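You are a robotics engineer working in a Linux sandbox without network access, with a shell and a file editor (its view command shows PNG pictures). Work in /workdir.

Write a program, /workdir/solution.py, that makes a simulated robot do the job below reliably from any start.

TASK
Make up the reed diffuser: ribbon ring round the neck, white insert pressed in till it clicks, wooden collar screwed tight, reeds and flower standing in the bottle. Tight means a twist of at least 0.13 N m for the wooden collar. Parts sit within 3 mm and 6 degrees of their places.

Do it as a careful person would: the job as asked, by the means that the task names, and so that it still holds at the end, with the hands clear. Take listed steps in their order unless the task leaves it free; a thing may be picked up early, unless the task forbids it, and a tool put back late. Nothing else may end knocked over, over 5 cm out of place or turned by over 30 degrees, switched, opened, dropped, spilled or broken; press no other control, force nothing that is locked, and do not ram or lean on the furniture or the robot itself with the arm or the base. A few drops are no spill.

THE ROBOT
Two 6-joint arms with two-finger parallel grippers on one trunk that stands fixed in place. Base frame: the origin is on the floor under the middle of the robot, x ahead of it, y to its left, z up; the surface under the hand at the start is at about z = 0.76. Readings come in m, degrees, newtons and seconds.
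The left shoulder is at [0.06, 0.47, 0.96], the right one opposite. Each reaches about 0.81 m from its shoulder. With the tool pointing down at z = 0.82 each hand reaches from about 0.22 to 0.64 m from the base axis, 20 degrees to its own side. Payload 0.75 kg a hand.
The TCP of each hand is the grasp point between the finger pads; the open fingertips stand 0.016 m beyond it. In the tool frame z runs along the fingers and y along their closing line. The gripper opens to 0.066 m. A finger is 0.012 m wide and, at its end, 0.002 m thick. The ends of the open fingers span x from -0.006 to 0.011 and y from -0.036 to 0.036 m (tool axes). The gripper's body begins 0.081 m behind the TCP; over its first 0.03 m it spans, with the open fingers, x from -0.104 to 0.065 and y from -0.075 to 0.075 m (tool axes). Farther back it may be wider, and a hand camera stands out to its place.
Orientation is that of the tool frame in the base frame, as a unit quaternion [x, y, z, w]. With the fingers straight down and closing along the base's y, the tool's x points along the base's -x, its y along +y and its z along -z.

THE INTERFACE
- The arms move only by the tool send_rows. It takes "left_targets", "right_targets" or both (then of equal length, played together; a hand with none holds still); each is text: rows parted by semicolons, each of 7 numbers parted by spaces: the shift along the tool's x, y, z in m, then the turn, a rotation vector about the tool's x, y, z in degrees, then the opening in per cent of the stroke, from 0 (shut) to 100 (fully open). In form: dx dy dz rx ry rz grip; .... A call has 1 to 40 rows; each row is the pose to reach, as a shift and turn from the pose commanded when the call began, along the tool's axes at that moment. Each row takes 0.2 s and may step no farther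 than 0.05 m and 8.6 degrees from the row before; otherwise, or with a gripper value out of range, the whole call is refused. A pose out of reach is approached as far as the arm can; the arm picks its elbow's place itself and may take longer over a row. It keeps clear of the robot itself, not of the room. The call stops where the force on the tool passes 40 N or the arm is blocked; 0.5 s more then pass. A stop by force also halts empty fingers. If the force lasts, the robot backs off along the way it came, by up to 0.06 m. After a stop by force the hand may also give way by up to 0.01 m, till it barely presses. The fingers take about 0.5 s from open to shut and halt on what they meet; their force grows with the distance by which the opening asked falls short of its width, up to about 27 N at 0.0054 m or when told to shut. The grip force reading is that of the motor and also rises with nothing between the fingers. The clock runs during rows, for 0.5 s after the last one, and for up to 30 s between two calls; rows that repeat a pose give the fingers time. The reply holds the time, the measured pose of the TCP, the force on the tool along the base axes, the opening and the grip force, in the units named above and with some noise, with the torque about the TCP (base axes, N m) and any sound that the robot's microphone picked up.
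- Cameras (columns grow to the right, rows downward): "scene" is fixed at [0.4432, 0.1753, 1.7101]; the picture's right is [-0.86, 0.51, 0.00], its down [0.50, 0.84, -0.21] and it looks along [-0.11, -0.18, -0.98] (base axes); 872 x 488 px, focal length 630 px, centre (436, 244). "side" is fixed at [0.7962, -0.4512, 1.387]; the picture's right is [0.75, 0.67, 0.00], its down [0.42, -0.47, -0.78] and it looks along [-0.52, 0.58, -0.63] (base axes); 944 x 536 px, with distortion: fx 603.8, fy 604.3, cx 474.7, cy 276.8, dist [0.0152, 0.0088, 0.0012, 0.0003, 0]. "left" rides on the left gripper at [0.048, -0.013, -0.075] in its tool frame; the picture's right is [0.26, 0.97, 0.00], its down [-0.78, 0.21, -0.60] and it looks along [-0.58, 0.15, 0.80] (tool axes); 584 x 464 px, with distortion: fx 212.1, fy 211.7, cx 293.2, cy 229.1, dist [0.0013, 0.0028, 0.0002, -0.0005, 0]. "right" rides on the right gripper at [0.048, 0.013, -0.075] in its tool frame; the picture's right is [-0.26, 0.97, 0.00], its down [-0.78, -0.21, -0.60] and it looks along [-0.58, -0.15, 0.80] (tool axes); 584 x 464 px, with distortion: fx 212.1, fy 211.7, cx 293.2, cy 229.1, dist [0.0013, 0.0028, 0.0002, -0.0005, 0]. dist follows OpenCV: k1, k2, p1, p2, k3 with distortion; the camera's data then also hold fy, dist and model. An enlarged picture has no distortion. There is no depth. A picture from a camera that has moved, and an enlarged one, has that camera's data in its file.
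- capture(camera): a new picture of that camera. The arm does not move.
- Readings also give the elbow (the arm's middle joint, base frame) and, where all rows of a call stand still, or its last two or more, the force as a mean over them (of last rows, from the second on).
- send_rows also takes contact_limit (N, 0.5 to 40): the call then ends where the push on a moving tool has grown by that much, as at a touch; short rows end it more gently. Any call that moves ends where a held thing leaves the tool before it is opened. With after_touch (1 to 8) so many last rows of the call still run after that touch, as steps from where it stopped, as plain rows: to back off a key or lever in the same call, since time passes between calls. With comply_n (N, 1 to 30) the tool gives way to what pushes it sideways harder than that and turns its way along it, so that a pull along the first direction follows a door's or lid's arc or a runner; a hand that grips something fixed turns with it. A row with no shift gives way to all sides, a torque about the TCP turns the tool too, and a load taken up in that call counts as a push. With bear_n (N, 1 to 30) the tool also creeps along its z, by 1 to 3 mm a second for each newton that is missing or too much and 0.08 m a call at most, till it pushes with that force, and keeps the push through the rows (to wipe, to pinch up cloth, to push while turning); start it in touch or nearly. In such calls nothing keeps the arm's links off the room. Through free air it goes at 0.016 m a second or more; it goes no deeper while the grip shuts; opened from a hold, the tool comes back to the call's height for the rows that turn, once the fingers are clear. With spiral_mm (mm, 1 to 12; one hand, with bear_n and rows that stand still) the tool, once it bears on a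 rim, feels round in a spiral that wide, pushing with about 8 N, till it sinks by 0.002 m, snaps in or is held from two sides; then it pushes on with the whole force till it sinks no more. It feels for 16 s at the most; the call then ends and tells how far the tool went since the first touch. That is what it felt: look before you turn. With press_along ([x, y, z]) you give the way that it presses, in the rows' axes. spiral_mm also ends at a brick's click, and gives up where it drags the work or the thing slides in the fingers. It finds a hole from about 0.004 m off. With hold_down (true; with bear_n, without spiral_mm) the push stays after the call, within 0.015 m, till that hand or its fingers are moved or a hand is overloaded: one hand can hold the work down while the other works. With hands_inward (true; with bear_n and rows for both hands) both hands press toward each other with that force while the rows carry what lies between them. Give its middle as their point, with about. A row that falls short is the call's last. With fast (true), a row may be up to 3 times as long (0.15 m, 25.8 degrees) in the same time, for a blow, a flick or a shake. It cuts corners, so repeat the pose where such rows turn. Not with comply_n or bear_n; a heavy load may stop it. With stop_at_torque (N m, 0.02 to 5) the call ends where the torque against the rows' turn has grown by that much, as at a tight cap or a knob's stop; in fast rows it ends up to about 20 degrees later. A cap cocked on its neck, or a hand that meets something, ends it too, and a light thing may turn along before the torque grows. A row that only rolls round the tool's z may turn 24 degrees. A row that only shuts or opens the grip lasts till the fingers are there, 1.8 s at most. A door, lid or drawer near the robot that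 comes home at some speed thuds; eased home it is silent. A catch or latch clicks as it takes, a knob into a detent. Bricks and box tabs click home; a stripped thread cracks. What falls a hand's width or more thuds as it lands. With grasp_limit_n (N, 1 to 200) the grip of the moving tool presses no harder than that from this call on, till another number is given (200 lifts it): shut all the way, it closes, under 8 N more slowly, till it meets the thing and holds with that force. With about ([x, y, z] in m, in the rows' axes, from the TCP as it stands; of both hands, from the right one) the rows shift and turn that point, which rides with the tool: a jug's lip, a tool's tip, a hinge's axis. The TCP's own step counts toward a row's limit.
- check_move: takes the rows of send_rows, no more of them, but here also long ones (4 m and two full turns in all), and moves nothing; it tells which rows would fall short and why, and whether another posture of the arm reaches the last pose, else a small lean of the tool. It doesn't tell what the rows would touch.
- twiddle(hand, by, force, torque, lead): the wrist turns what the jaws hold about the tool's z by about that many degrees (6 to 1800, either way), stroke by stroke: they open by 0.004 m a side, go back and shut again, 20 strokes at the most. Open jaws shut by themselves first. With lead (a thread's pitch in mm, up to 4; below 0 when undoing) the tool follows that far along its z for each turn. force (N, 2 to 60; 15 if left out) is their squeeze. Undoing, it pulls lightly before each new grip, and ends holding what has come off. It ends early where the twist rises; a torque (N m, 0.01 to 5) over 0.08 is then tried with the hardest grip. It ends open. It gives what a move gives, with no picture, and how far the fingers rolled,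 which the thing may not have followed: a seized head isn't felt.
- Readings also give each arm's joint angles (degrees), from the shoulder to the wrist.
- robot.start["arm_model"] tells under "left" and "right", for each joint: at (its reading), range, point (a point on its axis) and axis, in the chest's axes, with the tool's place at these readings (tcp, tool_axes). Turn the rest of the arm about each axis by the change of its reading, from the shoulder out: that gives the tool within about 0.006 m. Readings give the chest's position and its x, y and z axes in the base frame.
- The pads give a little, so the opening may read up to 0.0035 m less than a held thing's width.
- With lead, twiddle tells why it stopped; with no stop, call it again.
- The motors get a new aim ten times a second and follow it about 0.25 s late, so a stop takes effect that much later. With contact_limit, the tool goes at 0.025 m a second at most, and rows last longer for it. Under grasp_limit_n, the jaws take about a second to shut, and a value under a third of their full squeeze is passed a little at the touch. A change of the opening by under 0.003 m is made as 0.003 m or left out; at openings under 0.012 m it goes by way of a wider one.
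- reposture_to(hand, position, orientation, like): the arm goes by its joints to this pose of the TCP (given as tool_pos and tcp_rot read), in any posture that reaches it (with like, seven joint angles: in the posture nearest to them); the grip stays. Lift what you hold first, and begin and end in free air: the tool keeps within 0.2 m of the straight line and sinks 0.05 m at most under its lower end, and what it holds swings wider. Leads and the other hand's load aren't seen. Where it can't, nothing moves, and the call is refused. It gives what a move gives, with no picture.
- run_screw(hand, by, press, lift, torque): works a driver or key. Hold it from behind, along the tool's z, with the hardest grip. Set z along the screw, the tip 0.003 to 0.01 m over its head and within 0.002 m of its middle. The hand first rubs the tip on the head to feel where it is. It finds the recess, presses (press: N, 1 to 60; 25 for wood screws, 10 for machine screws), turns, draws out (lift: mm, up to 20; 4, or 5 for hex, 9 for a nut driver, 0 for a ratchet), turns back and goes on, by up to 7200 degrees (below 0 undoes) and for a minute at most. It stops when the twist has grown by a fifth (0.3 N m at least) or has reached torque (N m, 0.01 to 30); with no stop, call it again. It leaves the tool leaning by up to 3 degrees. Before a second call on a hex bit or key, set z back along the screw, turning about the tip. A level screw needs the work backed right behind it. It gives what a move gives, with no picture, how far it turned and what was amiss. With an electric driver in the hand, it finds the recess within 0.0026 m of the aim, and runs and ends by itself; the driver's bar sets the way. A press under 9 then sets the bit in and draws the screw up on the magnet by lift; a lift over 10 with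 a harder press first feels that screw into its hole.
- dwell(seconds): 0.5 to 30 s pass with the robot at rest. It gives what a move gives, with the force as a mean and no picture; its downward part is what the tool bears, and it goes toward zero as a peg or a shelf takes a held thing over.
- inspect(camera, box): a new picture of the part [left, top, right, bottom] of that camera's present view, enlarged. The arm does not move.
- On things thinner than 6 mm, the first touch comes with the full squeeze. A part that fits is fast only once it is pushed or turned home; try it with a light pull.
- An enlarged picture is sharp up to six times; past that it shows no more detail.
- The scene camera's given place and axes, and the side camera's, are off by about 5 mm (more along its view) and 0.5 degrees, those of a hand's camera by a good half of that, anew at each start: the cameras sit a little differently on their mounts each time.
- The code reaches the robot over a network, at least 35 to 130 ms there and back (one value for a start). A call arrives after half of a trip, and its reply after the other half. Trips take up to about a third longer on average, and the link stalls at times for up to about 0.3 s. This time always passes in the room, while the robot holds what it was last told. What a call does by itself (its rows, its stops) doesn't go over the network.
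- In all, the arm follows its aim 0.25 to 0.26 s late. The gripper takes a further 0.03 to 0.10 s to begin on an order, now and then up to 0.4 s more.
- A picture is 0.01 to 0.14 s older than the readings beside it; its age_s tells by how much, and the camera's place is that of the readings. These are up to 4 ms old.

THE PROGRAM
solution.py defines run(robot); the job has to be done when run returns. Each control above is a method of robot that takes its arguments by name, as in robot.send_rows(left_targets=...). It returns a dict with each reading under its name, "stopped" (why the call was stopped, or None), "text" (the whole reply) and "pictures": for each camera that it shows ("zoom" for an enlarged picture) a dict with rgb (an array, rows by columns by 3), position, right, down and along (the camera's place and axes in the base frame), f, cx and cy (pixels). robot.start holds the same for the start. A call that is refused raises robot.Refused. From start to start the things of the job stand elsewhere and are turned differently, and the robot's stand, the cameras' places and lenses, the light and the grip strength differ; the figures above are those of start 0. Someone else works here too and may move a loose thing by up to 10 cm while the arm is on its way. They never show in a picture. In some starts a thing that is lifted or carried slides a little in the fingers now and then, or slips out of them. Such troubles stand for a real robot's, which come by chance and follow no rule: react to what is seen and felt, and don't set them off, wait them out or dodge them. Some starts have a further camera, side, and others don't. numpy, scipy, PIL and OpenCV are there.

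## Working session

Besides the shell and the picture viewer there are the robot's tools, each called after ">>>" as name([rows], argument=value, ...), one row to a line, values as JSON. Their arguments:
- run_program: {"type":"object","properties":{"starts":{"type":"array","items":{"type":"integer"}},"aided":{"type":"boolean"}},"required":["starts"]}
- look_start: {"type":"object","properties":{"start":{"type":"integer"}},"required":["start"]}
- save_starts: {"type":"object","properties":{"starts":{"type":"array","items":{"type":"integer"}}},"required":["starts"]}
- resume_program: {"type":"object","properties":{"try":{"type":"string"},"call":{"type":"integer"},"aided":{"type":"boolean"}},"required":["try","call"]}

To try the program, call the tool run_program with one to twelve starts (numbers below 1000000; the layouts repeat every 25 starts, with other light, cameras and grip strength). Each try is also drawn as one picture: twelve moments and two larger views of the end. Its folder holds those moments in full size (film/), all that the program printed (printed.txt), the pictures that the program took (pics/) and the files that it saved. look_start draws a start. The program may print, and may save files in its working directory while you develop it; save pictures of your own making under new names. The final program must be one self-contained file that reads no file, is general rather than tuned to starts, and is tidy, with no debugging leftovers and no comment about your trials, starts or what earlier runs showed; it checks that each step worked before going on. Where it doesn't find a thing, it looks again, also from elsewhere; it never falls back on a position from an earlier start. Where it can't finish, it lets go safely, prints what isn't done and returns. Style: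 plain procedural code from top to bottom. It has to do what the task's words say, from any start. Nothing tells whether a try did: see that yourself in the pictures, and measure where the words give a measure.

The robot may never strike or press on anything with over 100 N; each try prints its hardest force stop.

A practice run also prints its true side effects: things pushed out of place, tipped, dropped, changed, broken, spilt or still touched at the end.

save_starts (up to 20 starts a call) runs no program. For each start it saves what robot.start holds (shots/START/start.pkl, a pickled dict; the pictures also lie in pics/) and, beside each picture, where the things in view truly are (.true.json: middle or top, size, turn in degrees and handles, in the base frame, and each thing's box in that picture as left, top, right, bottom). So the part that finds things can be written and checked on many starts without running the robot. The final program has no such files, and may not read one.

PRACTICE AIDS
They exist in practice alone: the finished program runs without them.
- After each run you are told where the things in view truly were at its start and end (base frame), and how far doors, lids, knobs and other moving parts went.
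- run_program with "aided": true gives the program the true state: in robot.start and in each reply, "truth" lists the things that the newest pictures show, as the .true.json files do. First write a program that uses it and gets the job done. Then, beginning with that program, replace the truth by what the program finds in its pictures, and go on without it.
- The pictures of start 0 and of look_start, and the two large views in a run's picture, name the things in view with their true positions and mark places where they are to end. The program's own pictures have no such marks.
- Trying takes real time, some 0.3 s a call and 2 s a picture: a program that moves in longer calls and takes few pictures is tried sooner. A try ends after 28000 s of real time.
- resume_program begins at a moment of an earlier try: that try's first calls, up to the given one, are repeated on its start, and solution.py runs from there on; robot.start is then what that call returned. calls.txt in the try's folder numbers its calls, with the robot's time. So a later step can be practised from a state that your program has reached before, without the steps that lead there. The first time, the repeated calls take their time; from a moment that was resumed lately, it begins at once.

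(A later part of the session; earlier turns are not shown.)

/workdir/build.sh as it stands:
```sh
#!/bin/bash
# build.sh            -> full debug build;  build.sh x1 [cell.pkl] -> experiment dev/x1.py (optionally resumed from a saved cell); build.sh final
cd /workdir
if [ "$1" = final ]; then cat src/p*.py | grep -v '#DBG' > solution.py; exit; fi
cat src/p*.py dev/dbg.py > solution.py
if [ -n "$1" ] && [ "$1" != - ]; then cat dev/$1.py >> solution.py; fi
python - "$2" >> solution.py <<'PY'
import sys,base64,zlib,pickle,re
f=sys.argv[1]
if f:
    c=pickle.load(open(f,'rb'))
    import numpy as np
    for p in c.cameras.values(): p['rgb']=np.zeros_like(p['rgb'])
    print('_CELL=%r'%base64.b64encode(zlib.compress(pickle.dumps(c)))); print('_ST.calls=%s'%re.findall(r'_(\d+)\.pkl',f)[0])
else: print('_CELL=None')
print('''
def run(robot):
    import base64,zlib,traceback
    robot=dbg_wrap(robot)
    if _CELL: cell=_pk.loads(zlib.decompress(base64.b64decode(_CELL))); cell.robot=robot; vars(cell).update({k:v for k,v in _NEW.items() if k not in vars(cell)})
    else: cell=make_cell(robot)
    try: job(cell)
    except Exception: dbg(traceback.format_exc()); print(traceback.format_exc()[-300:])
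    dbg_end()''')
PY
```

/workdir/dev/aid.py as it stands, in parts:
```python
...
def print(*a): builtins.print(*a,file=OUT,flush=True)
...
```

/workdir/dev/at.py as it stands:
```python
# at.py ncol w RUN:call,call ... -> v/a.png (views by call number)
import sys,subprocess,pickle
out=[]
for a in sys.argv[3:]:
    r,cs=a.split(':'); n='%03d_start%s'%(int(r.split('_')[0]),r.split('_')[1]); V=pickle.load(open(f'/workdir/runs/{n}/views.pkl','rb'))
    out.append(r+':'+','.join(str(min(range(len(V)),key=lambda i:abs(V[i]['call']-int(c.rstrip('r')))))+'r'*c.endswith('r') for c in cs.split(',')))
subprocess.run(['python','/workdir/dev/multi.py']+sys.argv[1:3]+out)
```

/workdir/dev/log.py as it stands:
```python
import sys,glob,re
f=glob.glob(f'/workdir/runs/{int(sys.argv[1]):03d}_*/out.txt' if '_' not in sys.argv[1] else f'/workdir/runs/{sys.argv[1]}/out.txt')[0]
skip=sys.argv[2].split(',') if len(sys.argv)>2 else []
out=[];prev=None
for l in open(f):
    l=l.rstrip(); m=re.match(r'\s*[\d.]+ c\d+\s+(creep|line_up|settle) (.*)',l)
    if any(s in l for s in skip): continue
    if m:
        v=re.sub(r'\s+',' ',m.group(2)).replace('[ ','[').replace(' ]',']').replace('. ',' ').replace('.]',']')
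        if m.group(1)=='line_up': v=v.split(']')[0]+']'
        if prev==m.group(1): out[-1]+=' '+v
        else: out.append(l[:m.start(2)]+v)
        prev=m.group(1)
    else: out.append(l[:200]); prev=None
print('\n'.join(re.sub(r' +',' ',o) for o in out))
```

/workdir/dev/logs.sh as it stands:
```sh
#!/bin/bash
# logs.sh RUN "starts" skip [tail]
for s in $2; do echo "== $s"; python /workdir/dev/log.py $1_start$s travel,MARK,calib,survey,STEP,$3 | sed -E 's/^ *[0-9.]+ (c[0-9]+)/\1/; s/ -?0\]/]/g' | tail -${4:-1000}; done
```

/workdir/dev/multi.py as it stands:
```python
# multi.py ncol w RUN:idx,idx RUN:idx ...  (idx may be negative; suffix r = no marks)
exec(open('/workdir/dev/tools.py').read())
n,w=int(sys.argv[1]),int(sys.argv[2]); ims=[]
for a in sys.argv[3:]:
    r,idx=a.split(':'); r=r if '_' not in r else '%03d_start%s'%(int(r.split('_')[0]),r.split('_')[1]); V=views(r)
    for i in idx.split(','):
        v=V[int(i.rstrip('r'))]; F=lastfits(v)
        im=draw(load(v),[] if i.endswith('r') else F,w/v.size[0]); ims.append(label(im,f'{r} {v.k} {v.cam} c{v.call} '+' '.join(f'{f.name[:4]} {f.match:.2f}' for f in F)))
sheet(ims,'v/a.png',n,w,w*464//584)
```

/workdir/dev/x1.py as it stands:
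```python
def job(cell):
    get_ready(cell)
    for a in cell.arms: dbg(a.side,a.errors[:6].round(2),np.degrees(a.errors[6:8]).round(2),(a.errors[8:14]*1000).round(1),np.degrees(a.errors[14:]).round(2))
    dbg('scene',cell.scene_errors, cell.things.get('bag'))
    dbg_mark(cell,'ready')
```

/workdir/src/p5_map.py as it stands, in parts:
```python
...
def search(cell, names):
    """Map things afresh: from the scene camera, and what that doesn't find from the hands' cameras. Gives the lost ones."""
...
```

>>> resume_program(try="058_start7", call=625, aided=true)

```text
start 7: the program ran to its end; ended at 939 s after 72 calls; force stops 0; side effects: none; picture: runs/062_start7/film.png
truly, at the start (base frame, m): diffuser bottle middle [0.44, -0.081, 0.819], turned -111.0 degrees; ribbon ring middle [0.294, 0.225, 0.765], turned 154.0 degrees; reed middle [0.285, -0.007, 0.859], turned -103.0 degrees; reed middle [0.268, -0.08, 0.859], turned -103.0 degrees; reed middle [0.336, -0.019, 0.859], turned -103.0 degrees; wood flower middle [0.51, -0.207, 0.771], turned -88.0 degrees; neck insert middle [0.274, 0.059, 0.766], turned 124.0 degrees; wooden collar middle [0.381, 0.054, 0.772], turned 3.0 degrees; fern gift bow middle [0.603, 0.191, 0.986], turned -88.0 degrees; reed block middle [0.302, -0.05, 0.777], turned -103.0 degrees; fern gift bag front handle middle [0.621, 0.195, 1.003], turned -88.0 degrees; clear cap middle [0.65, 0.159, 0.934], turned -86.0 degrees; fern gift bag back handle middle [0.667, 0.2, 1.009], turned -90.0 degrees; 50 dollar hang tag middle [0.353, 0.287, 0.76], turned -177.0 degrees; 35 dollar hang tag middle [0.295, 0.287, 0.76], turned 180.0 degrees; bottle cap middle [0.644, 0.233, 0.914], turned -83.0 degrees
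truly, at the end (base frame, m): diffuser bottle middle [0.439, -0.084, 0.819], turned -110.0 degrees; ribbon ring middle [0.439, -0.08, 0.856], turned 171.0 degrees; reed middle [0.44, -0.086, 0.866], turned -56.0 degrees; reed middle [0.441, -0.079, 0.866], turned -160.0 degrees; reed middle [0.444, -0.082, 0.866], turned -13.0 degrees; wood flower middle [0.436, -0.078, 0.889], turned 54.0 degrees; neck insert middle [0.439, -0.084, 0.874], turned 125.0 degrees; wooden collar middle [0.439, -0.084, 0.875], turned -34.0 degrees; tape backing middle [0.524, -0.436, 0.76], its own corners [[0.56, -0.416, 0.76], [0.486, -0.42, 0.76], [0.488, -0.456, 0.76], [0.563, -0.452, 0.76]], 100% lying open; 50 dollar hang tag middle [0.353, 0.287, 0.76], turned -177.0 degrees; 35 dollar hang tag middle [0.295, 0.287, 0.76], turned -180.0 degrees; 25 dollar hang tag middle [0.238, 0.287, 0.76], turned 177.0 degrees; fern gift bow middle [0.603, 0.191, 0.986], turned -88.0 degrees; fern gift bag front handle middle [0.621, 0.195, 1.003], turned -88.0 degrees
```

```bash
cd /workdir; dev/logs.sh 062 7 line_up,vantages,TRUE | sed -E 's/^c[0-9]+ feel /f/' | tr '\n' ';' | cut -c1-4500
```

```text
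== 7;c625 take flower right [32. 39. 87. 5. 57. 30.] 5 1.83 0.178;c628 seen flower [ 3. -1. -0.3];c636 opening 0.0016;c637 entry flower right [ 68. 39. 70. -90. 90. -74.] 1.83;c641 watch 0.91 [-0.6 1.3 -0.4] 0.81;c643 watch 0.83 [ 0.4 0.5 -0.3] 0.79;c643 stick [[6.1, 1.3, 0.4], [1.9, 2.0, 0.3]];f[213.8 -4.1 -7.8] 1.1;f[200. -5.9 -5.9] 1.6;f[186.6 -7.4 -5.9] 2.2;f[176.3 -5.6 -6.6] 1.5;f[160.2 -9.8 -5.9] -0.9;f[149.8 -8.1 -6.6] 1.0;c652 watch 0.88 [0.2 1.5 0.1] 0.85;c654 watch 0.91 [-0.7 1.7 0.6] 0.83;c654 stick [[1.0, 1.8, -0.0], [-0.5, 0.2, 0.0]];c654 miss [-0.7 0.3 0. ];f[146.8 -8.4 -8.4] 0.0;f[144.1 -8.1 -8.4] 0.3;f[141. -8.1 -8.4] 0.8;f[137.9 -8.2 -8.3] 0.6;f[135.4 -7.8 -8.2] 1.2;f[134.7 -5.5 -8.2] 2.5;f[129.9 -7.2 -8.2] 1.2;f[125. -9.1 -8.1] 1.5;f[124.5 -6.6 -8.2] 0.6;f[120.1 -8. -8.2] 1.0;f[118.8 -6.3 -8.1] 1.2;f[114.4 -7.7 -8.1] 1.9;f[111.3 -7.9 -8.1] 0.9;f[107.9 -8.3 -8.1] 1.8;f[105.2 -7.9 -8.1] 1.4;f[102.6 -7.5 -8.1] 1.2;f[100.7 -6.4 -8.1] 0.5;c672 watch 0.78 [-0.1 2.3 1.4] 0.76;c674 watch 0.8 [0.1 3.5 1.6] 0.81;c674 stick [[-1.2, -1.1, 0.2], [-0.1, 0.6, -0.1]];c674 through [-4.3 -1. -0.1];f[95.8 -6.7 -6.6] 1.7;f[90.4 -7.2 -6.6] 1.3;f[86.3 -6.2 -6.7] 1.3;f[81.9 -5.6 -6.6] 1.9;f[76.9 -5.6 -6.6] 2.5;f[70.3 -7.3 -6.4] 1.8;f[68.1 -4.4 -6.6] 3.0;f[60.5 -7. -6.6] 2.5;f[56.2 -6.3 -6.6] 2.7;f[50. -7.5 -6.6] 2.4;f[47.7 -4.8 -6.6] 2.1;f[40.9 -6.7 -6.6] 1.5;c687 righted [-2.2 0.5 2.1 7.3 -0.8];c688 righted [-0.7 0.5 -1.2 2.6 1.4];c689 in bottle [0.439, -0.084, 0.819] 0 [([4.0, -1.0, 47.0], 8), ([1.0, 5.0, 48.0], 7), ([4.0, 3.0, 47.0], 9), ([-2.0, 3.0, 102.0], 3)];c692 free bottle [0.439, -0.084, 0.819] 0 [([1.0, -2.0, 47.0], 10), ([2.0, 5.0, 47.0], 7), ([5.0, 2.0, 47.0], 10), ([-3.0, 6.0, 70.0], 7)];
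```

```bash
cd /workdir; cat > dev/sum.py <<'E'
# sum.py RUN -> one line per start: calls per step, troubles, retries
import glob,sys,re
for d in sorted(glob.glob('/workdir/runs/%03d_start*'%int(sys.argv[1])),key=lambda d:int(d.split('start')[1])):
    try: L=open(d+'/out.txt').read().split('\n')
    except Exception: print(d,'no log'); continue
    ev=[]
    for l in L:
        m=re.match(r' *[\d.]+ (c\d+) +(.*)',l)
        if not m:
            if 'Error' in l: ev.append(l.strip()[:80])
            continue
        c,t=m.groups()
        if t.startswith('MARK s'): ev.append(t[5:]+'@'+c[1:])
        elif t.startswith('TROUBLE'): ev.append('['+c+t[7:]+']')
        elif t.startswith('aimed'): ev.append('i')
        elif t.startswith('entered'): ev.append('e')
        elif t.startswith('blocked'): ev.append('blk')
        elif t.startswith('moving the bottle'): ev.append('MOVE')
        elif t.startswith('take '): ev.append('T'+t.split()[1][:2]+t.split()[2][0].upper())
        elif t.startswith('TEXT') and not re.search('snap|click',t): ev.append('<'+c+t[4:50]+'>')
    print(d.split('_')[-1],' '.join(ev))
E
./build.sh x32
```

```text
(no output)
```

>>> run_program(starts=[3,5,6,9,11,12], aided=true)

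```text
start 3: the program ran to its end; ended at 1230 s after 868 calls; force stops 0; side effects: none; picture: runs/063_start3/film.png
truly, at the start (base frame, m): diffuser bottle middle [0.407, 0.048, 0.819], turned 131.0 degrees; ribbon ring middle [0.565, -0.2, 0.764], turned -129.0 degrees; reed middle [0.439, -0.098, 0.859], turned -90.0 degrees; reed middle [0.439, -0.173, 0.859], turned -90.0 degrees; reed middle [0.491, -0.098, 0.859], turned -90.0 degrees; wood flower middle [0.391, -0.219, 0.768], turned 70.0 degrees; neck insert middle [0.518, 0.173, 0.766], turned -140.0 degrees; wooden collar middle [0.58, -0.107, 0.772], turned 11.0 degrees; 25 dollar hang tag middle [0.388, 0.237, 0.76], turned 177.0 degrees; 35 dollar hang tag middle [0.445, 0.237, 0.76], turned 180.0 degrees; reed block middle [0.465, -0.135, 0.777], turned -90.0 degrees; 50 dollar hang tag middle [0.503, 0.237, 0.76], turned -177.0 degrees; fern gift bow middle [0.753, 0.141, 0.986], turned -88.0 degrees
truly, at the end (base frame, m): diffuser bottle middle [0.404, 0.06, 0.819], turned 131.0 degrees; ribbon ring middle [0.403, 0.057, 0.856], turned -36.0 degrees; reed middle [0.404, 0.058, 0.866], turned -158.0 degrees; reed middle [0.408, 0.061, 0.866], turned -131.0 degrees; reed middle [0.408, 0.056, 0.866], turned 161.0 degrees; wood flower middle [0.404, 0.066, 0.888], turned -168.0 degrees; neck insert middle [0.404, 0.06, 0.874], turned -142.0 degrees; wooden collar middle [0.404, 0.06, 0.875], turned -32.0 degrees; 25 dollar hang tag middle [0.388, 0.237, 0.76], turned 177.0 degrees
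Trouble: the collar doesn't show on the bottle.
Trouble: the collar doesn't show on the bottle.
Trouble: the collar doesn't show on the bottle.
Trouble: the collar doesn't show on the bottle.
Trouble: the collar doesn't show on the bottle.
Trouble: the reed has slipped in the fingers.
end 1229.7 868

start 5: the program ran to its end; ended at 761 s after 674 calls; force stops 0; side effects: rd reed0 is still touched; rd reed2 is still touched; picture: runs/063_start5/film.png
truly, at the start (base frame, m): diffuser bottle middle [0.392, 0.064, 0.819], turned -24.0 degrees; ribbon ring middle [0.448, -0.183, 0.764], turned -112.0 degrees; reed middle [0.3, -0.128, 0.859], turned -81.0 degrees; reed middle [0.311, -0.202, 0.859], turned -81.0 degrees; reed middle [0.351, -0.12, 0.859], turned -81.0 degrees; wood flower middle [0.269, 0.028, 0.768], turned 151.0 degrees; neck insert middle [0.461, -0.086, 0.766], turned 145.0 degrees; wooden collar middle [0.438, 0.139, 0.772], turned -162.0 degrees; 35 dollar hang tag middle [0.345, 0.237, 0.76], turned 180.0 degrees; reed block middle [0.331, -0.161, 0.777], turned -81.0 degrees; 25 dollar hang tag middle [0.288, 0.237, 0.76], turned 177.0 degrees; 50 dollar hang tag middle [0.403, 0.237, 0.76], turned -177.0 degrees; fern gift bow middle [0.653, 0.141, 0.986], turned -88.0 degrees; fern gift bag front handle middle [0.671, 0.145, 1.003], turned -88.0 degrees; packed bath pouf middle [0.646, 0.167, 0.815], turned -86.0 degrees; clear cap middle [0.7, 0.109, 0.934], turned -86.0 degrees
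truly, at the end (base frame, m): diffuser bottle middle [0.391, 0.067, 0.819], turned -24.0 degrees; ribbon ring middle [0.393, 0.069, 0.856], turned 136.0 degrees; reed middle [0.306, -0.096, 0.859], turned -104.0 degrees; reed middle [0.392, 0.068, 0.866], turned 22.0 degrees; reed middle [0.357, -0.099, 0.859], turned -97.0 degrees; wood flower middle [0.269, 0.028, 0.768], turned 151.0 degrees; neck insert middle [0.391, 0.067, 0.874], turned 34.0 degrees; wooden collar middle [0.391, 0.067, 0.875], turned 133.0 degrees; reed block middle [0.328, -0.133, 0.777], turned -96.0 degrees; fern gift bow middle [0.653, 0.141, 0.986], turned -88.0 degrees; 35 dollar hang tag middle [0.345, 0.237, 0.76], turned 180.0 degrees; clear cap middle [0.7, 0.109, 0.934], turned -86.0 degrees; 50 dollar hang tag middle [0.403, 0.237, 0.76], turned -177.0 degrees; 25 dollar hang tag middle [0.288, 0.237, 0.76], turned 177.0 degrees; fern gift bag front handle middle [0.671, 0.145, 1.003], turned -88.0 degrees; curling ribbon coil middle [0.732, -0.212, 0.772]
Trouble: the hand can't hold the ring over the bottle.
Trouble: the hand can't hold the ring over the bottle.
Trouble: the hand can't hold the ring over the bottle.
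Trouble: the hand can't hold the ring over the bottle.
Trouble: the hand can't hold the ring over the bottle.
Trouble: the ring doesn't sit right on the bottle.
Trouble: the hand doesn't get down to the reed.

  File "solution.py", line 2322, in persist
    dbg_trouble(cell)  #DBG
    ~~~~~~~~~~~^^^^^^
  File "solution.py", line 2421, in dbg_trouble
    if _ST.troubles>=7: raise SystemError('too many troubles')
                        ^^^^^^^^^^^^^^^^^^^^^^^^^^^^^^^^^^^^^^
SystemError: too many troubles

start 6: the program ran to its end; ended at 846 s after 692 calls; force stops 0; side effects: none; picture: runs/063_start6/film.png
truly, at the start (base frame, m): diffuser bottle middle [0.383, 0.117, 0.819], turned -62.0 degrees; ribbon ring middle [0.44, 0.237, 0.764], turned -108.0 degrees; reed middle [0.432, -0.006, 0.859], turned -118.0 degrees; reed middle [0.397, -0.072, 0.859], turned -118.0 degrees; reed middle [0.478, -0.03, 0.859], turned -118.0 degrees; wood flower middle [0.448, 0.022, 0.772], turned 77.0 degrees; neck insert middle [0.291, -0.083, 0.766], turned -175.0 degrees; wooden collar middle [0.348, 0.192, 0.772], turned 165.0 degrees; reed block middle [0.437, -0.051, 0.777], turned -118.0 degrees; 25 dollar hang tag middle [0.288, 0.337, 0.76], turned 177.0 degrees; 35 dollar hang tag middle [0.345, 0.337, 0.76], turned 180.0 degrees; fern gift bow middle [0.653, 0.241, 0.986], turned -88.0 degrees; 50 dollar hang tag middle [0.403, 0.337, 0.76], turned -177.0 degrees; tape backing middle [0.574, -0.386, 0.76], its own corners [[0.61, -0.366, 0.76], [0.536, -0.37, 0.76], [0.538, -0.406, 0.76], [0.613, -0.402, 0.76]], 100% lying open; tape roll middle [0.661, -0.28, 0.769], turned -90.0 degrees; fern gift bag front handle middle [0.671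, 0.245, 1.003], turned -88.0 degrees
truly, at the end (base frame, m): diffuser bottle middle [0.381, 0.121, 0.819], turned -62.0 degrees; ribbon ring middle [0.379, 0.123, 0.856], turned -138.0 degrees; reed middle [0.383, 0.116, 0.866], turned -128.0 degrees; reed middle [0.385, 0.12, 0.866], turned 155.0 degrees; reed middle [0.382, 0.124, 0.866], turned -156.0 degrees; wood flower middle [0.379, 0.115, 0.889], turned 164.0 degrees; neck insert middle [0.381, 0.121, 0.874], turned -174.0 degrees; wooden collar middle [0.381, 0.121, 0.875], turned 168.0 degrees; 35 dollar hang tag middle [0.345, 0.337, 0.76], turned 180.0 degrees; 25 dollar hang tag middle [0.288, 0.337, 0.76], turned 177.0 degrees; 50 dollar hang tag middle [0.403, 0.337, 0.76], turned -177.0 degrees; fern gift bow middle [0.653, 0.241, 0.986], turned -88.0 degrees; fern gift bag front handle middle [0.671, 0.245, 1.003], turned -88.0 degrees; tape backing middle [0.574, -0.386, 0.76], its own corners [[0.61, -0.366, 0.76], [0.536, -0.37, 0.76], [0.538, -0.406, 0.76], [0.613, -0.402, 0.76]], 100% lying open
Trouble: the collar isn't where it was.
end 845.6 692

start 9: the program ran to its end; ended at 161 s after 118 calls; force stops 0; side effects: none; picture: runs/063_start9/film.png
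truly, at the start (base frame, m): diffuser bottle middle [0.315, 0.109, 0.819], turned -98.0 degrees; ribbon ring middle [0.247, 0.03, 0.764], turned -141.0 degrees; reed middle [0.335, -0.082, 0.859], turned -71.0 degrees; reed middle [0.36, -0.153, 0.859], turned -71.0 degrees; reed middle [0.385, -0.065, 0.859], turned -71.0 degrees; wood flower middle [0.243, -0.12, 0.772], turned -168.0 degrees; neck insert middle [0.377, 0.06, 0.766], turned -33.0 degrees; wooden collar middle [0.264, 0.185, 0.772], turned -175.0 degrees; fern gift bow middle [0.603, 0.191, 0.986], turned -88.0 degrees; fern gift bag front handle middle [0.621, 0.195, 1.003], turned -88.0 degrees; fern gift bag back handle middle [0.667, 0.2, 1.009], turned -90.0 degrees; reed block middle [0.372, -0.109, 0.777], turned -71.0 degrees; 50 dollar hang tag middle [0.353, 0.287, 0.76], turned -177.0 degrees; 35 dollar hang tag middle [0.295, 0.287, 0.76], turned 180.0 degrees; bottle cap middle [0.644, 0.233, 0.914], turned -83.0 degrees; clear cap middle [0.65, 0.159, 0.934], turned -86.0 degrees
truly, at the end (base frame, m): diffuser bottle middle [0.315, 0.109, 0.819], turned -98.0 degrees; ribbon ring middle [0.247, 0.03, 0.764], turned -141.0 degrees; reed middle [0.335, -0.082, 0.859], turned -71.0 degrees; reed middle [0.36, -0.153, 0.859], turned -71.0 degrees; reed middle [0.385, -0.065, 0.859], turned -71.0 degrees; wood flower middle [0.243, -0.12, 0.772], turned -168.0 degrees; neck insert middle [0.377, 0.06, 0.766], turned -33.0 degrees; wooden collar middle [0.264, 0.185, 0.772], turned -175.0 degrees; 50 dollar hang tag middle [0.353, 0.287, 0.76], turned -177.0 degrees; 35 dollar hang tag middle [0.295, 0.287, 0.76], turned 180.0 degrees; tape backing middle [0.524, -0.436, 0.76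], its own corners [[0.56, -0.416, 0.76], [0.486, -0.42, 0.76], [0.488, -0.456, 0.76], [0.563, -0.452, 0.76]], 100% lying open; 25 dollar hang tag middle [0.238, 0.287, 0.76], turned 177.0 degrees; fern gift bow middle [0.603, 0.191, 0.986], turned -88.0 degrees; fern gift bag front handle middle [0.621, 0.195, 1.003], turned -88.0 degrees
Trouble: no hand can bring the ring to the bottle.
Trouble: no hand can bring the ring to the bottle.
Trouble: no hand can bring the ring to the bottle.
Trouble: no hand can bring the ring to the bottle.
Trouble: no hand can bring the ring to the bottle.
Trouble: no hand can bring the ring to the bottle.
Trouble: no hand can bring the ring to the bottle.

  File "solution.py", line 2322, in persist
    dbg_trouble(cell)  #DBG
    ~~~~~~~~~~~^^^^^^
  File "solution.py", line 2421, in dbg_trouble
    if _ST.troubles>=7: raise SystemError('too many troubles')
                        ^^^^^^^^^^^^^^^^^^^^^^^^^^^^^^^^^^^^^^
SystemError: too many troubles

start 11: the program ran to its end; ended at 596 s after 448 calls; force stops 0; side effects: none; picture: runs/063_start11/film.png
truly, at the start (base frame, m): diffuser bottle middle [0.439, 0.058, 0.819], turned -175.0 degrees; ribbon ring middle [0.349, 0.101, 0.764], turned -93.0 degrees; reed middle [0.354, -0.026, 0.859], turned -76.0 degrees; reed middle [0.372, -0.098, 0.859], turned -76.0 degrees; reed middle [0.404, -0.013, 0.859], turned -76.0 degrees; wood flower middle [0.426, -0.216, 0.772], turned 118.0 degrees; neck insert middle [0.289, 0.054, 0.766], turned -56.0 degrees; wooden collar middle [0.467, 0.155, 0.772], turned -180.0 degrees; reed block middle [0.388, -0.056, 0.777], turned -76.0 degrees; 35 dollar hang tag middle [0.345, 0.237, 0.76], turned 180.0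 degrees; 25 dollar hang tag middle [0.288, 0.237, 0.76], turned 177.0 degrees; 50 dollar hang tag middle [0.402, 0.237, 0.76], turned -177.0 degrees; fern gift bow middle [0.653, 0.141, 0.986], turned -88.0 degrees; fern gift bag front handle middle [0.671, 0.145, 1.003], turned -88.0 degrees; packed bath pouf middle [0.646, 0.167, 0.815], turned -86.0 degrees; bottle cap middle [0.694, 0.184, 0.914], turned -83.0 degrees
truly, at the end (base frame, m): diffuser bottle middle [0.383, 0.16, 0.819], turned -148.0 degrees; ribbon ring middle [0.382, 0.162, 0.856], turned -148.0 degrees; reed middle [0.354, -0.026, 0.859], turned -76.0 degrees; reed middle [0.372, -0.098, 0.859], turned -76.0 degrees; reed middle [0.404, -0.013, 0.859], turned -76.0 degrees; wood flower middle [0.426, -0.216, 0.772], turned 118.0 degrees; neck insert middle [0.382, 0.16, 0.882], turned 39.0 degrees; wooden collar middle [0.467, 0.155, 0.772], turned -180.0 degrees; 50 dollar hang tag middle [0.402, 0.237, 0.76], turned -177.0 degrees; 35 dollar hang tag middle [0.345, 0.237, 0.76], turned 180.0 degrees; 25 dollar hang tag middle [0.288, 0.237, 0.76], turned 177.0 degrees; reed block middle [0.388, -0.056, 0.777], turned -76.0 degrees; fern gift bow middle [0.653, 0.141, 0.986], turned -88.0 degrees; packed bath pouf middle [0.646, 0.167, 0.815], turned -86.0 degrees; fern gift bag front handle middle [0.671, 0.145, 1.003], turned -88.0 degrees; fern gift bag middle [0.686, 0.151, 0.861]
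Trouble: the left hand was stopped in row 8 (left hand): the held thing left the tool; the commanded pose is now the measured one.
Trouble: the insert doesn't sit right on the bottle.
Trouble: the insert doesn't sit right on the bottle.
Trouble: the insert doesn't sit right on the bottle.
Trouble: the insert doesn't sit right on the bottle.
Trouble: the insert doesn't sit right on the bottle.
Trouble: the insert doesn't sit right on the bottle.

  File "solution.py", line 2322, in persist
    dbg_trouble(cell)  #DBG
    ~~~~~~~~~~~^^^^^^
  File "solution.py", line 2421, in dbg_trouble
    if _ST.troubles>=7: raise SystemError('too many troubles')
                        ^^^^^^^^^^^^^^^^^^^^^^^^^^^^^^^^^^^^^^
SystemError: too many troubles

start 12: the program ran to its end; ended at 823 s after 671 calls; force stops 0; side effects: none; picture: runs/063_start12/film.png
truly, at the start (base frame, m): diffuser bottle middle [0.358, 0.033, 0.819], turned -54.0 degrees; ribbon ring middle [0.425, -0.094, 0.764], turned -51.0 degrees; reed middle [0.284, -0.046, 0.859], turned -87.0 degrees; reed middle [0.289, -0.121, 0.859], turned -87.0 degrees; reed middle [0.336, -0.043, 0.859], turned -87.0 degrees; wood flower middle [0.335, -0.2, 0.771], turned -87.0 degrees; neck insert middle [0.432, 0.021, 0.766], turned -172.0 degrees; wooden collar middle [0.417, 0.13, 0.772], turned -68.0 degrees; reed block middle [0.312, -0.082, 0.777], turned -87.0 degrees; fern gift bow middle [0.603, 0.191, 0.986], turned -88.0 degrees; 50 dollar hang tag middle [0.353, 0.287, 0.76], turned -177.0 degrees; 35 dollar hang tag middle [0.295, 0.287, 0.76], turned 180.0 degrees; fern gift bag front handle middle [0.621, 0.195, 1.003], turned -88.0 degrees; 25 dollar hang tag middle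 [0.238, 0.287, 0.76], turned 177.0 degrees; clear cap middle [0.65, 0.159, 0.934], turned -86.0 degrees; fern gift bag back handle middle [0.667, 0.2, 1.009], turned -90.0 degrees
truly, at the end (base frame, m): diffuser bottle middle [0.356, 0.03, 0.819], turned -54.0 degrees; ribbon ring middle [0.356, 0.026, 0.856], turned -2.0 degrees; reed middle [0.353, 0.034, 0.867], turned -45.0 degrees; reed middle [0.359, 0.027, 0.867], turned 19.0 degrees; reed middle [0.359, 0.033, 0.867], turned 101.0 degrees; wood flower middle [0.355, 0.03, 0.889], turned 56.0 degrees; neck insert middle [0.356, 0.03, 0.874], turned -81.0 degrees; wooden collar middle [0.356, 0.03, 0.875], turned -62.0 degrees; 50 dollar hang tag middle [0.353, 0.287, 0.76], turned -177.0 degrees; tape backing middle [0.524, -0.436, 0.76], its own corners [[0.56, -0.416, 0.76], [0.486, -0.42, 0.76], [0.488, -0.456, 0.76], [0.563, -0.452, 0.76]], 100% lying open; 35 dollar hang tag middle [0.295, 0.287, 0.76], turned 180.0 degrees; 25 dollar hang tag middle [0.238, 0.287, 0.76], turned 177.0 degrees; fern gift bow middle [0.603, 0.191, 0.986], turned -88.0 degrees; fern gift bag front handle middle [0.621, 0.195, 1.003], turned -88.0 degrees
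end 823.4 671
```

```bash
cd /workdir; python dev/sum.py 63
```

```text
start3 s1@50 s2@50 TriR e s3@86 TinL i s4@167 s5@193 s6@193 TcoR TcoR e s7@275 [c292 the collar doesn't show on the bottle] [c323 the collar doesn't show on the bottle] [c351 the collar doesn't show on the bottle] [c380 the collar doesn't show on the bottle] [c407 the collar doesn't show on the bottle] s8@565 T1R [c583 the reed has slipped in the fingers] T2R T3R s9@790 TflR s10@864
start5 s1@50 s2@50 TriR e [c94 the hand can't hold the ring over the bottle] [c104 the hand can't hold the ring over the bottle] TriR e [c157 the hand can't hold the ring over the bottle] [c167 the hand can't hold the ring over the bottle] [c176 the hand can't hold the ring over the bottle] TriR e [c228 the ring doesn't sit right on the bottle] s3@260 TinR TinL i s4@351 s5@374 s6@374 TcoL e s7@419 s8@584 T1R T2R [c673 the hand doesn't get down to the reed] raise RuntimeError(f"the hand doesn't get down to the {stick.name}") RuntimeError: the hand doesn't get down to the reed if _ST.troubles>=7: raise SystemError('too many troubles') SystemError: too many troubles
start6 s1@50 s2@50 TriL e s3@97 TinL i s4@174 s5@194 s6@194 TcoL [c201 the collar isn't where it was] TcoL e s7@256 s8@410 T1R T3L T2R s9@620 TflL s10@688
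start9 s1@50 s2@50 [c51 no hand can bring the ring to the bottle] [c62 no hand can bring the ring to the bottle] [c73 no hand can bring the ring to the bottle] [c84 no hand can bring the ring to the bottle] [c95 no hand can bring the ring to the bottle] [c106 no hand can bring the ring to the bottle] [c117 no hand can bring the ring to the bottle] raise RuntimeError(f"no hand can bring the {name} to the bottle") RuntimeError: no hand can bring the ring to the bottle if _ST.troubles>=7: raise SystemError('too many troubles') SystemError: too many troubles
start11 s1@50 MOVE TboL s2@74 TriL <c89 left heard: thud | stopped in row 8 (left han> [c89 the left hand was stopped in row 8 (left hand): the held thing left the tool; the commanded pose is now the measured one] TriL e s3@150 TinL i [c221 the insert doesn't sit right on the bottle] [c266 the insert doesn't sit right on the bottle] [c312 the insert doesn't sit right on the bottle] [c356 the insert doesn't sit right on the bottle] [c402 the insert doesn't sit right on the bottle] [c447 the insert doesn't sit right on the bottle] raise RuntimeError(f"the {name} doesn't sit right on the bottle") RuntimeError: the insert doesn't sit right on the bottle if _ST.troubles>=7: raise SystemError('too many troubles') SystemError: too many troubles
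start12 s1@50 s2@50 TriR e s3@92 TinL i s4@156 s5@183 s6@183 TcoL e s7@228 s8@373 T1R T2R T3R s9@599 TflR s10@667
```

```bash
cd /workdir; dev/logs.sh 063 11 line_up,creep,CMP,bottle,TRUE | awk '/take insert/{f=1} f' | head -22 | cut -c1-130; grep -E "TRUE insert" runs/063_start11/out.txt | head -3; echo; dev/logs.sh 063 5 line_up,creep,CMP,TRUE | awk '/take ring/{f=1} /take insert/{f=0} f' | grep -vE "seen|opening|at grasp| bottle [0-9]" | cut -c1-110 | head -40; python dev/at.py 3 480 63_11:220,265 63_3:292,323 63_5:93,227
```

```text
c150 take insert left [ 62. 39. 87. -2. 54. -33.] 0 1.98
c153 seen insert [-0.8 0.7] 0.76
c158 seen insert [-0.4 0.2] 0.77
c163 at grasp [-2.3772 1.4566 -0.7942]
c164 opening 0.0243
c166 swung insert 0.83 [-1.2 -0.9 -0. ] [-3.5 6.7]
c171 swung insert 0.89 [ 0.1 0. -0.3] [ 0.8 17.7]
c179 swung insert 0.89 [-0.1 0.1 -0. ] [ 3.4 16.6]
c193 aimed [6.3 1.5 2.6] 16.3 (17, 0.892) (0, 0.819)
c198 dip [ 6.4 1.8 -2.3] 16.2 (17, 0.887) (0, 0.819)
c203 swept [17.4 -3.5 -1.8] 16.3 (17, 0.888) (3, 0.82)
c204 follows [0.37 0.45] 7.6 7.6
c213 turned [16.3 -1.5 -6.3] 5.1 (34, 0.884) (4, 0.821)
c216 back [13.6 -0.2 -6.5] 5.1 (34, 0.884) (3, 0.82)
c221 on neck insert 0.78 [-4.9 0.2 9.1] [-5.3 4.1]
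c266 on neck insert 0.34 [-0.6 1.2 -0.9] [-2.9 3.5]
c312 on neck insert 0.53 [-2.8 -0.2 2.3] [-4.5 1.1]
c356 on neck insert 0.32 [-0.3 -2.3 1.7] [0.1 1.3]
c402 on neck insert 0.29 [ 0.2 -1.9 1.2] [-0.1 -0.5]
c447 on neck insert 0.37 [-0.5 0.8 -0.9] [-3.6 3.2]
c448 Traceback (most recent call last):
 File "solution.py", line 2317, in persist
 145.1 c90    TRUE insert [0.289  0.054  0.7595] yaw -56.0 tilt 0
 286.2 c221    TRUE insert [0.382  0.16   0.8755] yaw 39.0 tilt 37
 286.2 c222    TRUE insert [0.382  0.16   0.8755] yaw 39.0 tilt 37

c50 take ring right [ 27. 42. 83. 25. 60. -120.] 20 1.78
c69 swung ring 0.86 [-2.7 1.4 -2.9] [-5.2 -3.3]
c73 swung ring 0.85 [-0. 0.1 0.2] [-1.7 -3.3]
c80 swung ring 0.84 [ 0. 0. -0.] [-1. -1.6]
c92 swung ring 0.73 [0.6 1. 1.7] [ -9.8 -13.4]
c92 entered -1.0 [-0.9 -1.1 -6.5] -1.7
c94 swung ring 0.87 [0.6 0.8 1.4] [-12. -16.9]
c94 TROUBLE the hand can't hold the ring over the bottle
c104 swung ring 0.94 [-0.4 0. -1. ] [-17.3 2.6]
c104 TROUBLE the hand can't hold the ring over the bottle
c121 take ring right [ 22. 23. 122. 34. 40. -123.] 20 1.25
c136 swung ring 0.86 [-1.2 1.2 -2.2] [-8.1 -3.7]
c140 swung ring 0.87 [0.1 0.1 0.1] [-2.5 -3.4]
c145 swung ring 0.86 [-0. -0. -0.1] [-1.5 -1.8]
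c155 swung ring 0.79 [1. 1.5 1.8] [-12.8 -17.3]
c155 entered -0.9 [-1. -1.9 -6.4] -0.2
c157 swung ring 0.87 [1. 1.3 2.1] [-14.8 -20.4]
c157 TROUBLE the hand can't hold the ring over the bottle
c167 swung ring 0.97 [-0.8 -0. -1.1] [-22.5 1.6]
c167 TROUBLE the hand can't hold the ring over the bottle
c176 swung ring 0.99 [-0.2 -0. -0.3] [-22.3 1.7]
c176 TROUBLE the hand can't hold the ring over the bottle
c192 take ring right [ 23. 19. 130. 44. 27. -103.] 20 1.58
c205 swung ring 0.83 [ 0.2 1.4 -1.5] [-8.1 -4. ]
c209 swung ring 0.87 [ 0.1 0.1 -0.3] [-2.7 -3.8]
c214 swung ring 0.85 [ 0.1 0. -0.2] [-1.6 -2. ]
c222 swung ring 0.8 [-0.3 -0.2 -0.3] [-1.1 -1.3]
c222 entered -0.1 [ 0.2 -0.1 -5.6] -5.1
c228 on neck ring 0.42 [-0.6 -1.2 7.2] [0.1 0.1]
c228 TROUBLE the ring doesn't sit right on the bottle
c260 on neck ring 0.73 [ 0.1 -0.1 -1.4] [ 0.3 -0.3]
```

View /workdir/v/a.png

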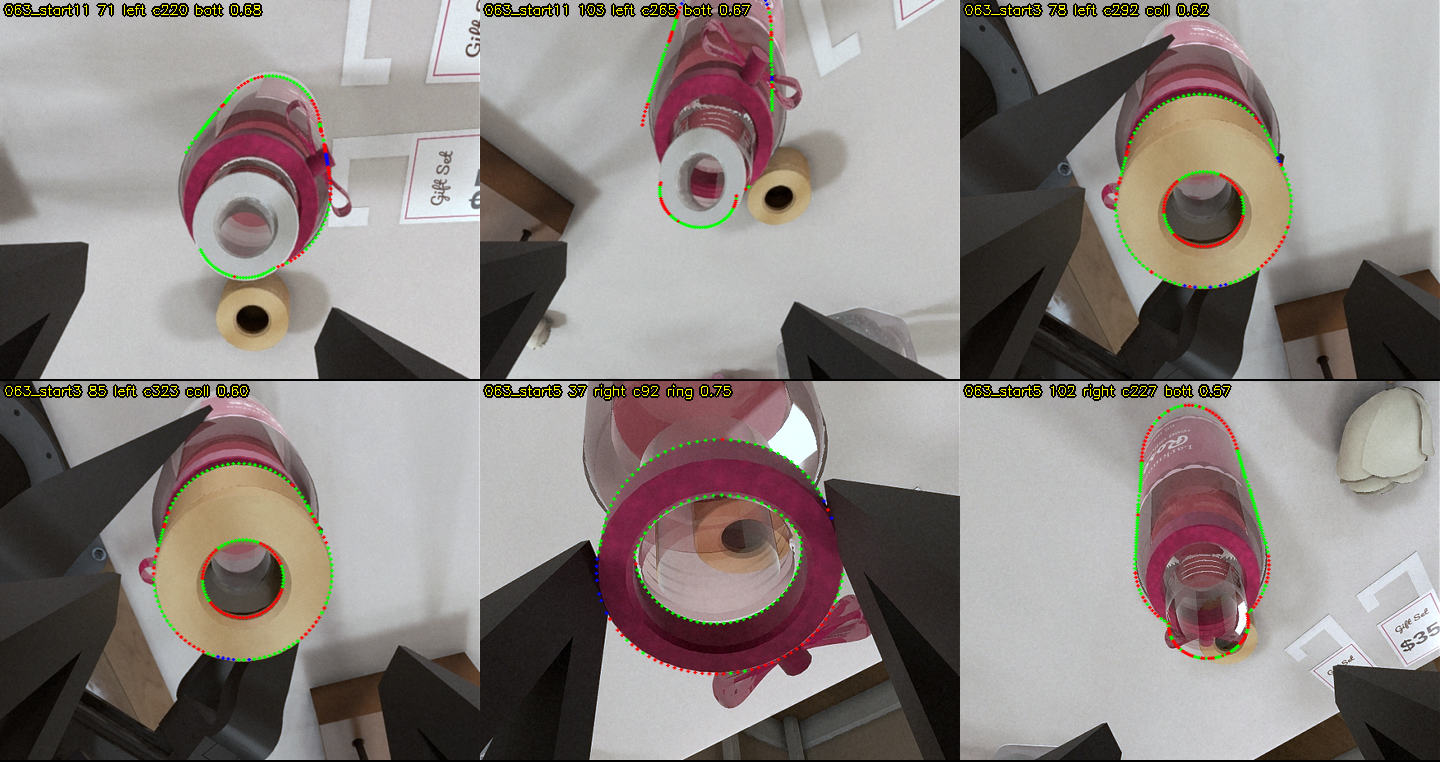

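```bash
cd /workdir; dev/logs.sh 063 5 feel,vantages,CMP,righted | awk '/take 2/{f=1} f' | head -14 | cut -c1-150; grep "TRUE block" runs/063_start5/out.txt | cut -c1-90; dev/logs.sh 063 3 feel,vantages,CMP,righted,line_up | awk '/take 1/{f=1} f' | head -9 | cut -c1-150; cat dev/t7.py | head -30; python dev/at.py 3 480 63_5:664,674 63_3:582 63_9:51
```

```text
c663 take 2 right [ 71. 44. 70. -53. 107. -55.] 70 1.85 0.178
c666 block 0.73 46
c666 seen 2 [ 3.9 -7.2 0. ]
c667 line_up [3.2 -5.1] [-1.5 -1.3] [-0.8 0.4]
c672 borne -0.42 -2.25 16.4
c673 TROUBLE the hand doesn't get down to the reed
c674 TRUE ring [0.3909 0.0668 0.8515] yaw 136.0 tilt 0
c674 TRUE insert [0.391 0.067 0.8675] yaw 34.0 tilt 0
c674 TRUE collar [0.391 0.067 0.863] yaw 133.0 tilt 0
c674 TRUE bottle [0.391 0.067 0.76 ] yaw -24.0 tilt 0
c674 TRUE flower [0.269, 0.028, 0.768] yaw 151.0 tilt 84
c674 TRUE reeds [([0.306, -0.096, 0.859], 2), ([0.392, 0.068, 0.866], 11), ([0.357, -0.099, 0.859], 0)]
c674 Traceback (most recent call last):
 File "solution.py", line 2317, in persist
 668.5 c599    TRUE block [ 0.33 -0.16  0.76] yaw -80.0 tilt 0
c565 take 1 right [ 20. 51. 57. 57. 111. 62.] 70 1.85 0.178
c568 block 0.99 146
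c568 seen 1 [-0.7 0.7 0. ]
c575 opening 0.002
c576 TRUE block [ 0.465 -0.135 0.76 ] yaw -90.0 tilt 0
c576 entry reed right [ 48. 27. 75. 66. 34. 107.] 1.85
c580 watch 0.99 [6.2 0.9 0.2] 0.87
c582 watch 0.9 [-1.9 -3. -2.4] 0.34
c583 watch 0.91 [-1.9 -3.2 -2.3] 0.4
exec(open('/workdir/dev/tools.py').read())
import time,multiprocessing as mp
def one(s):
    cell=truth_cell(s); t=time.time(); b=cell.things['bottle'].place; p=plan_screwing(cell,b); t=time.time()-t
    o=f'{s} {b[:2].round(2)} {t:.1f}s screw '+(f'{p.arm.side} {p.score:.2f} {p.stroke} h{p.holder.height}' if p else 'None')
    for n in('ring','insert','collar'):
        c=plan_carry(cell,cell.things[n],b+MOUTH*Z); o+=f' | {n} '+(f'{c.arm.side[0]} {c.score:.2f} L{angle_between(c.axes[:,2],-Z):.0f}' if c else 'None')
    return o
print('\n'.join(mp.Pool(2).map(one,range(20))))
```

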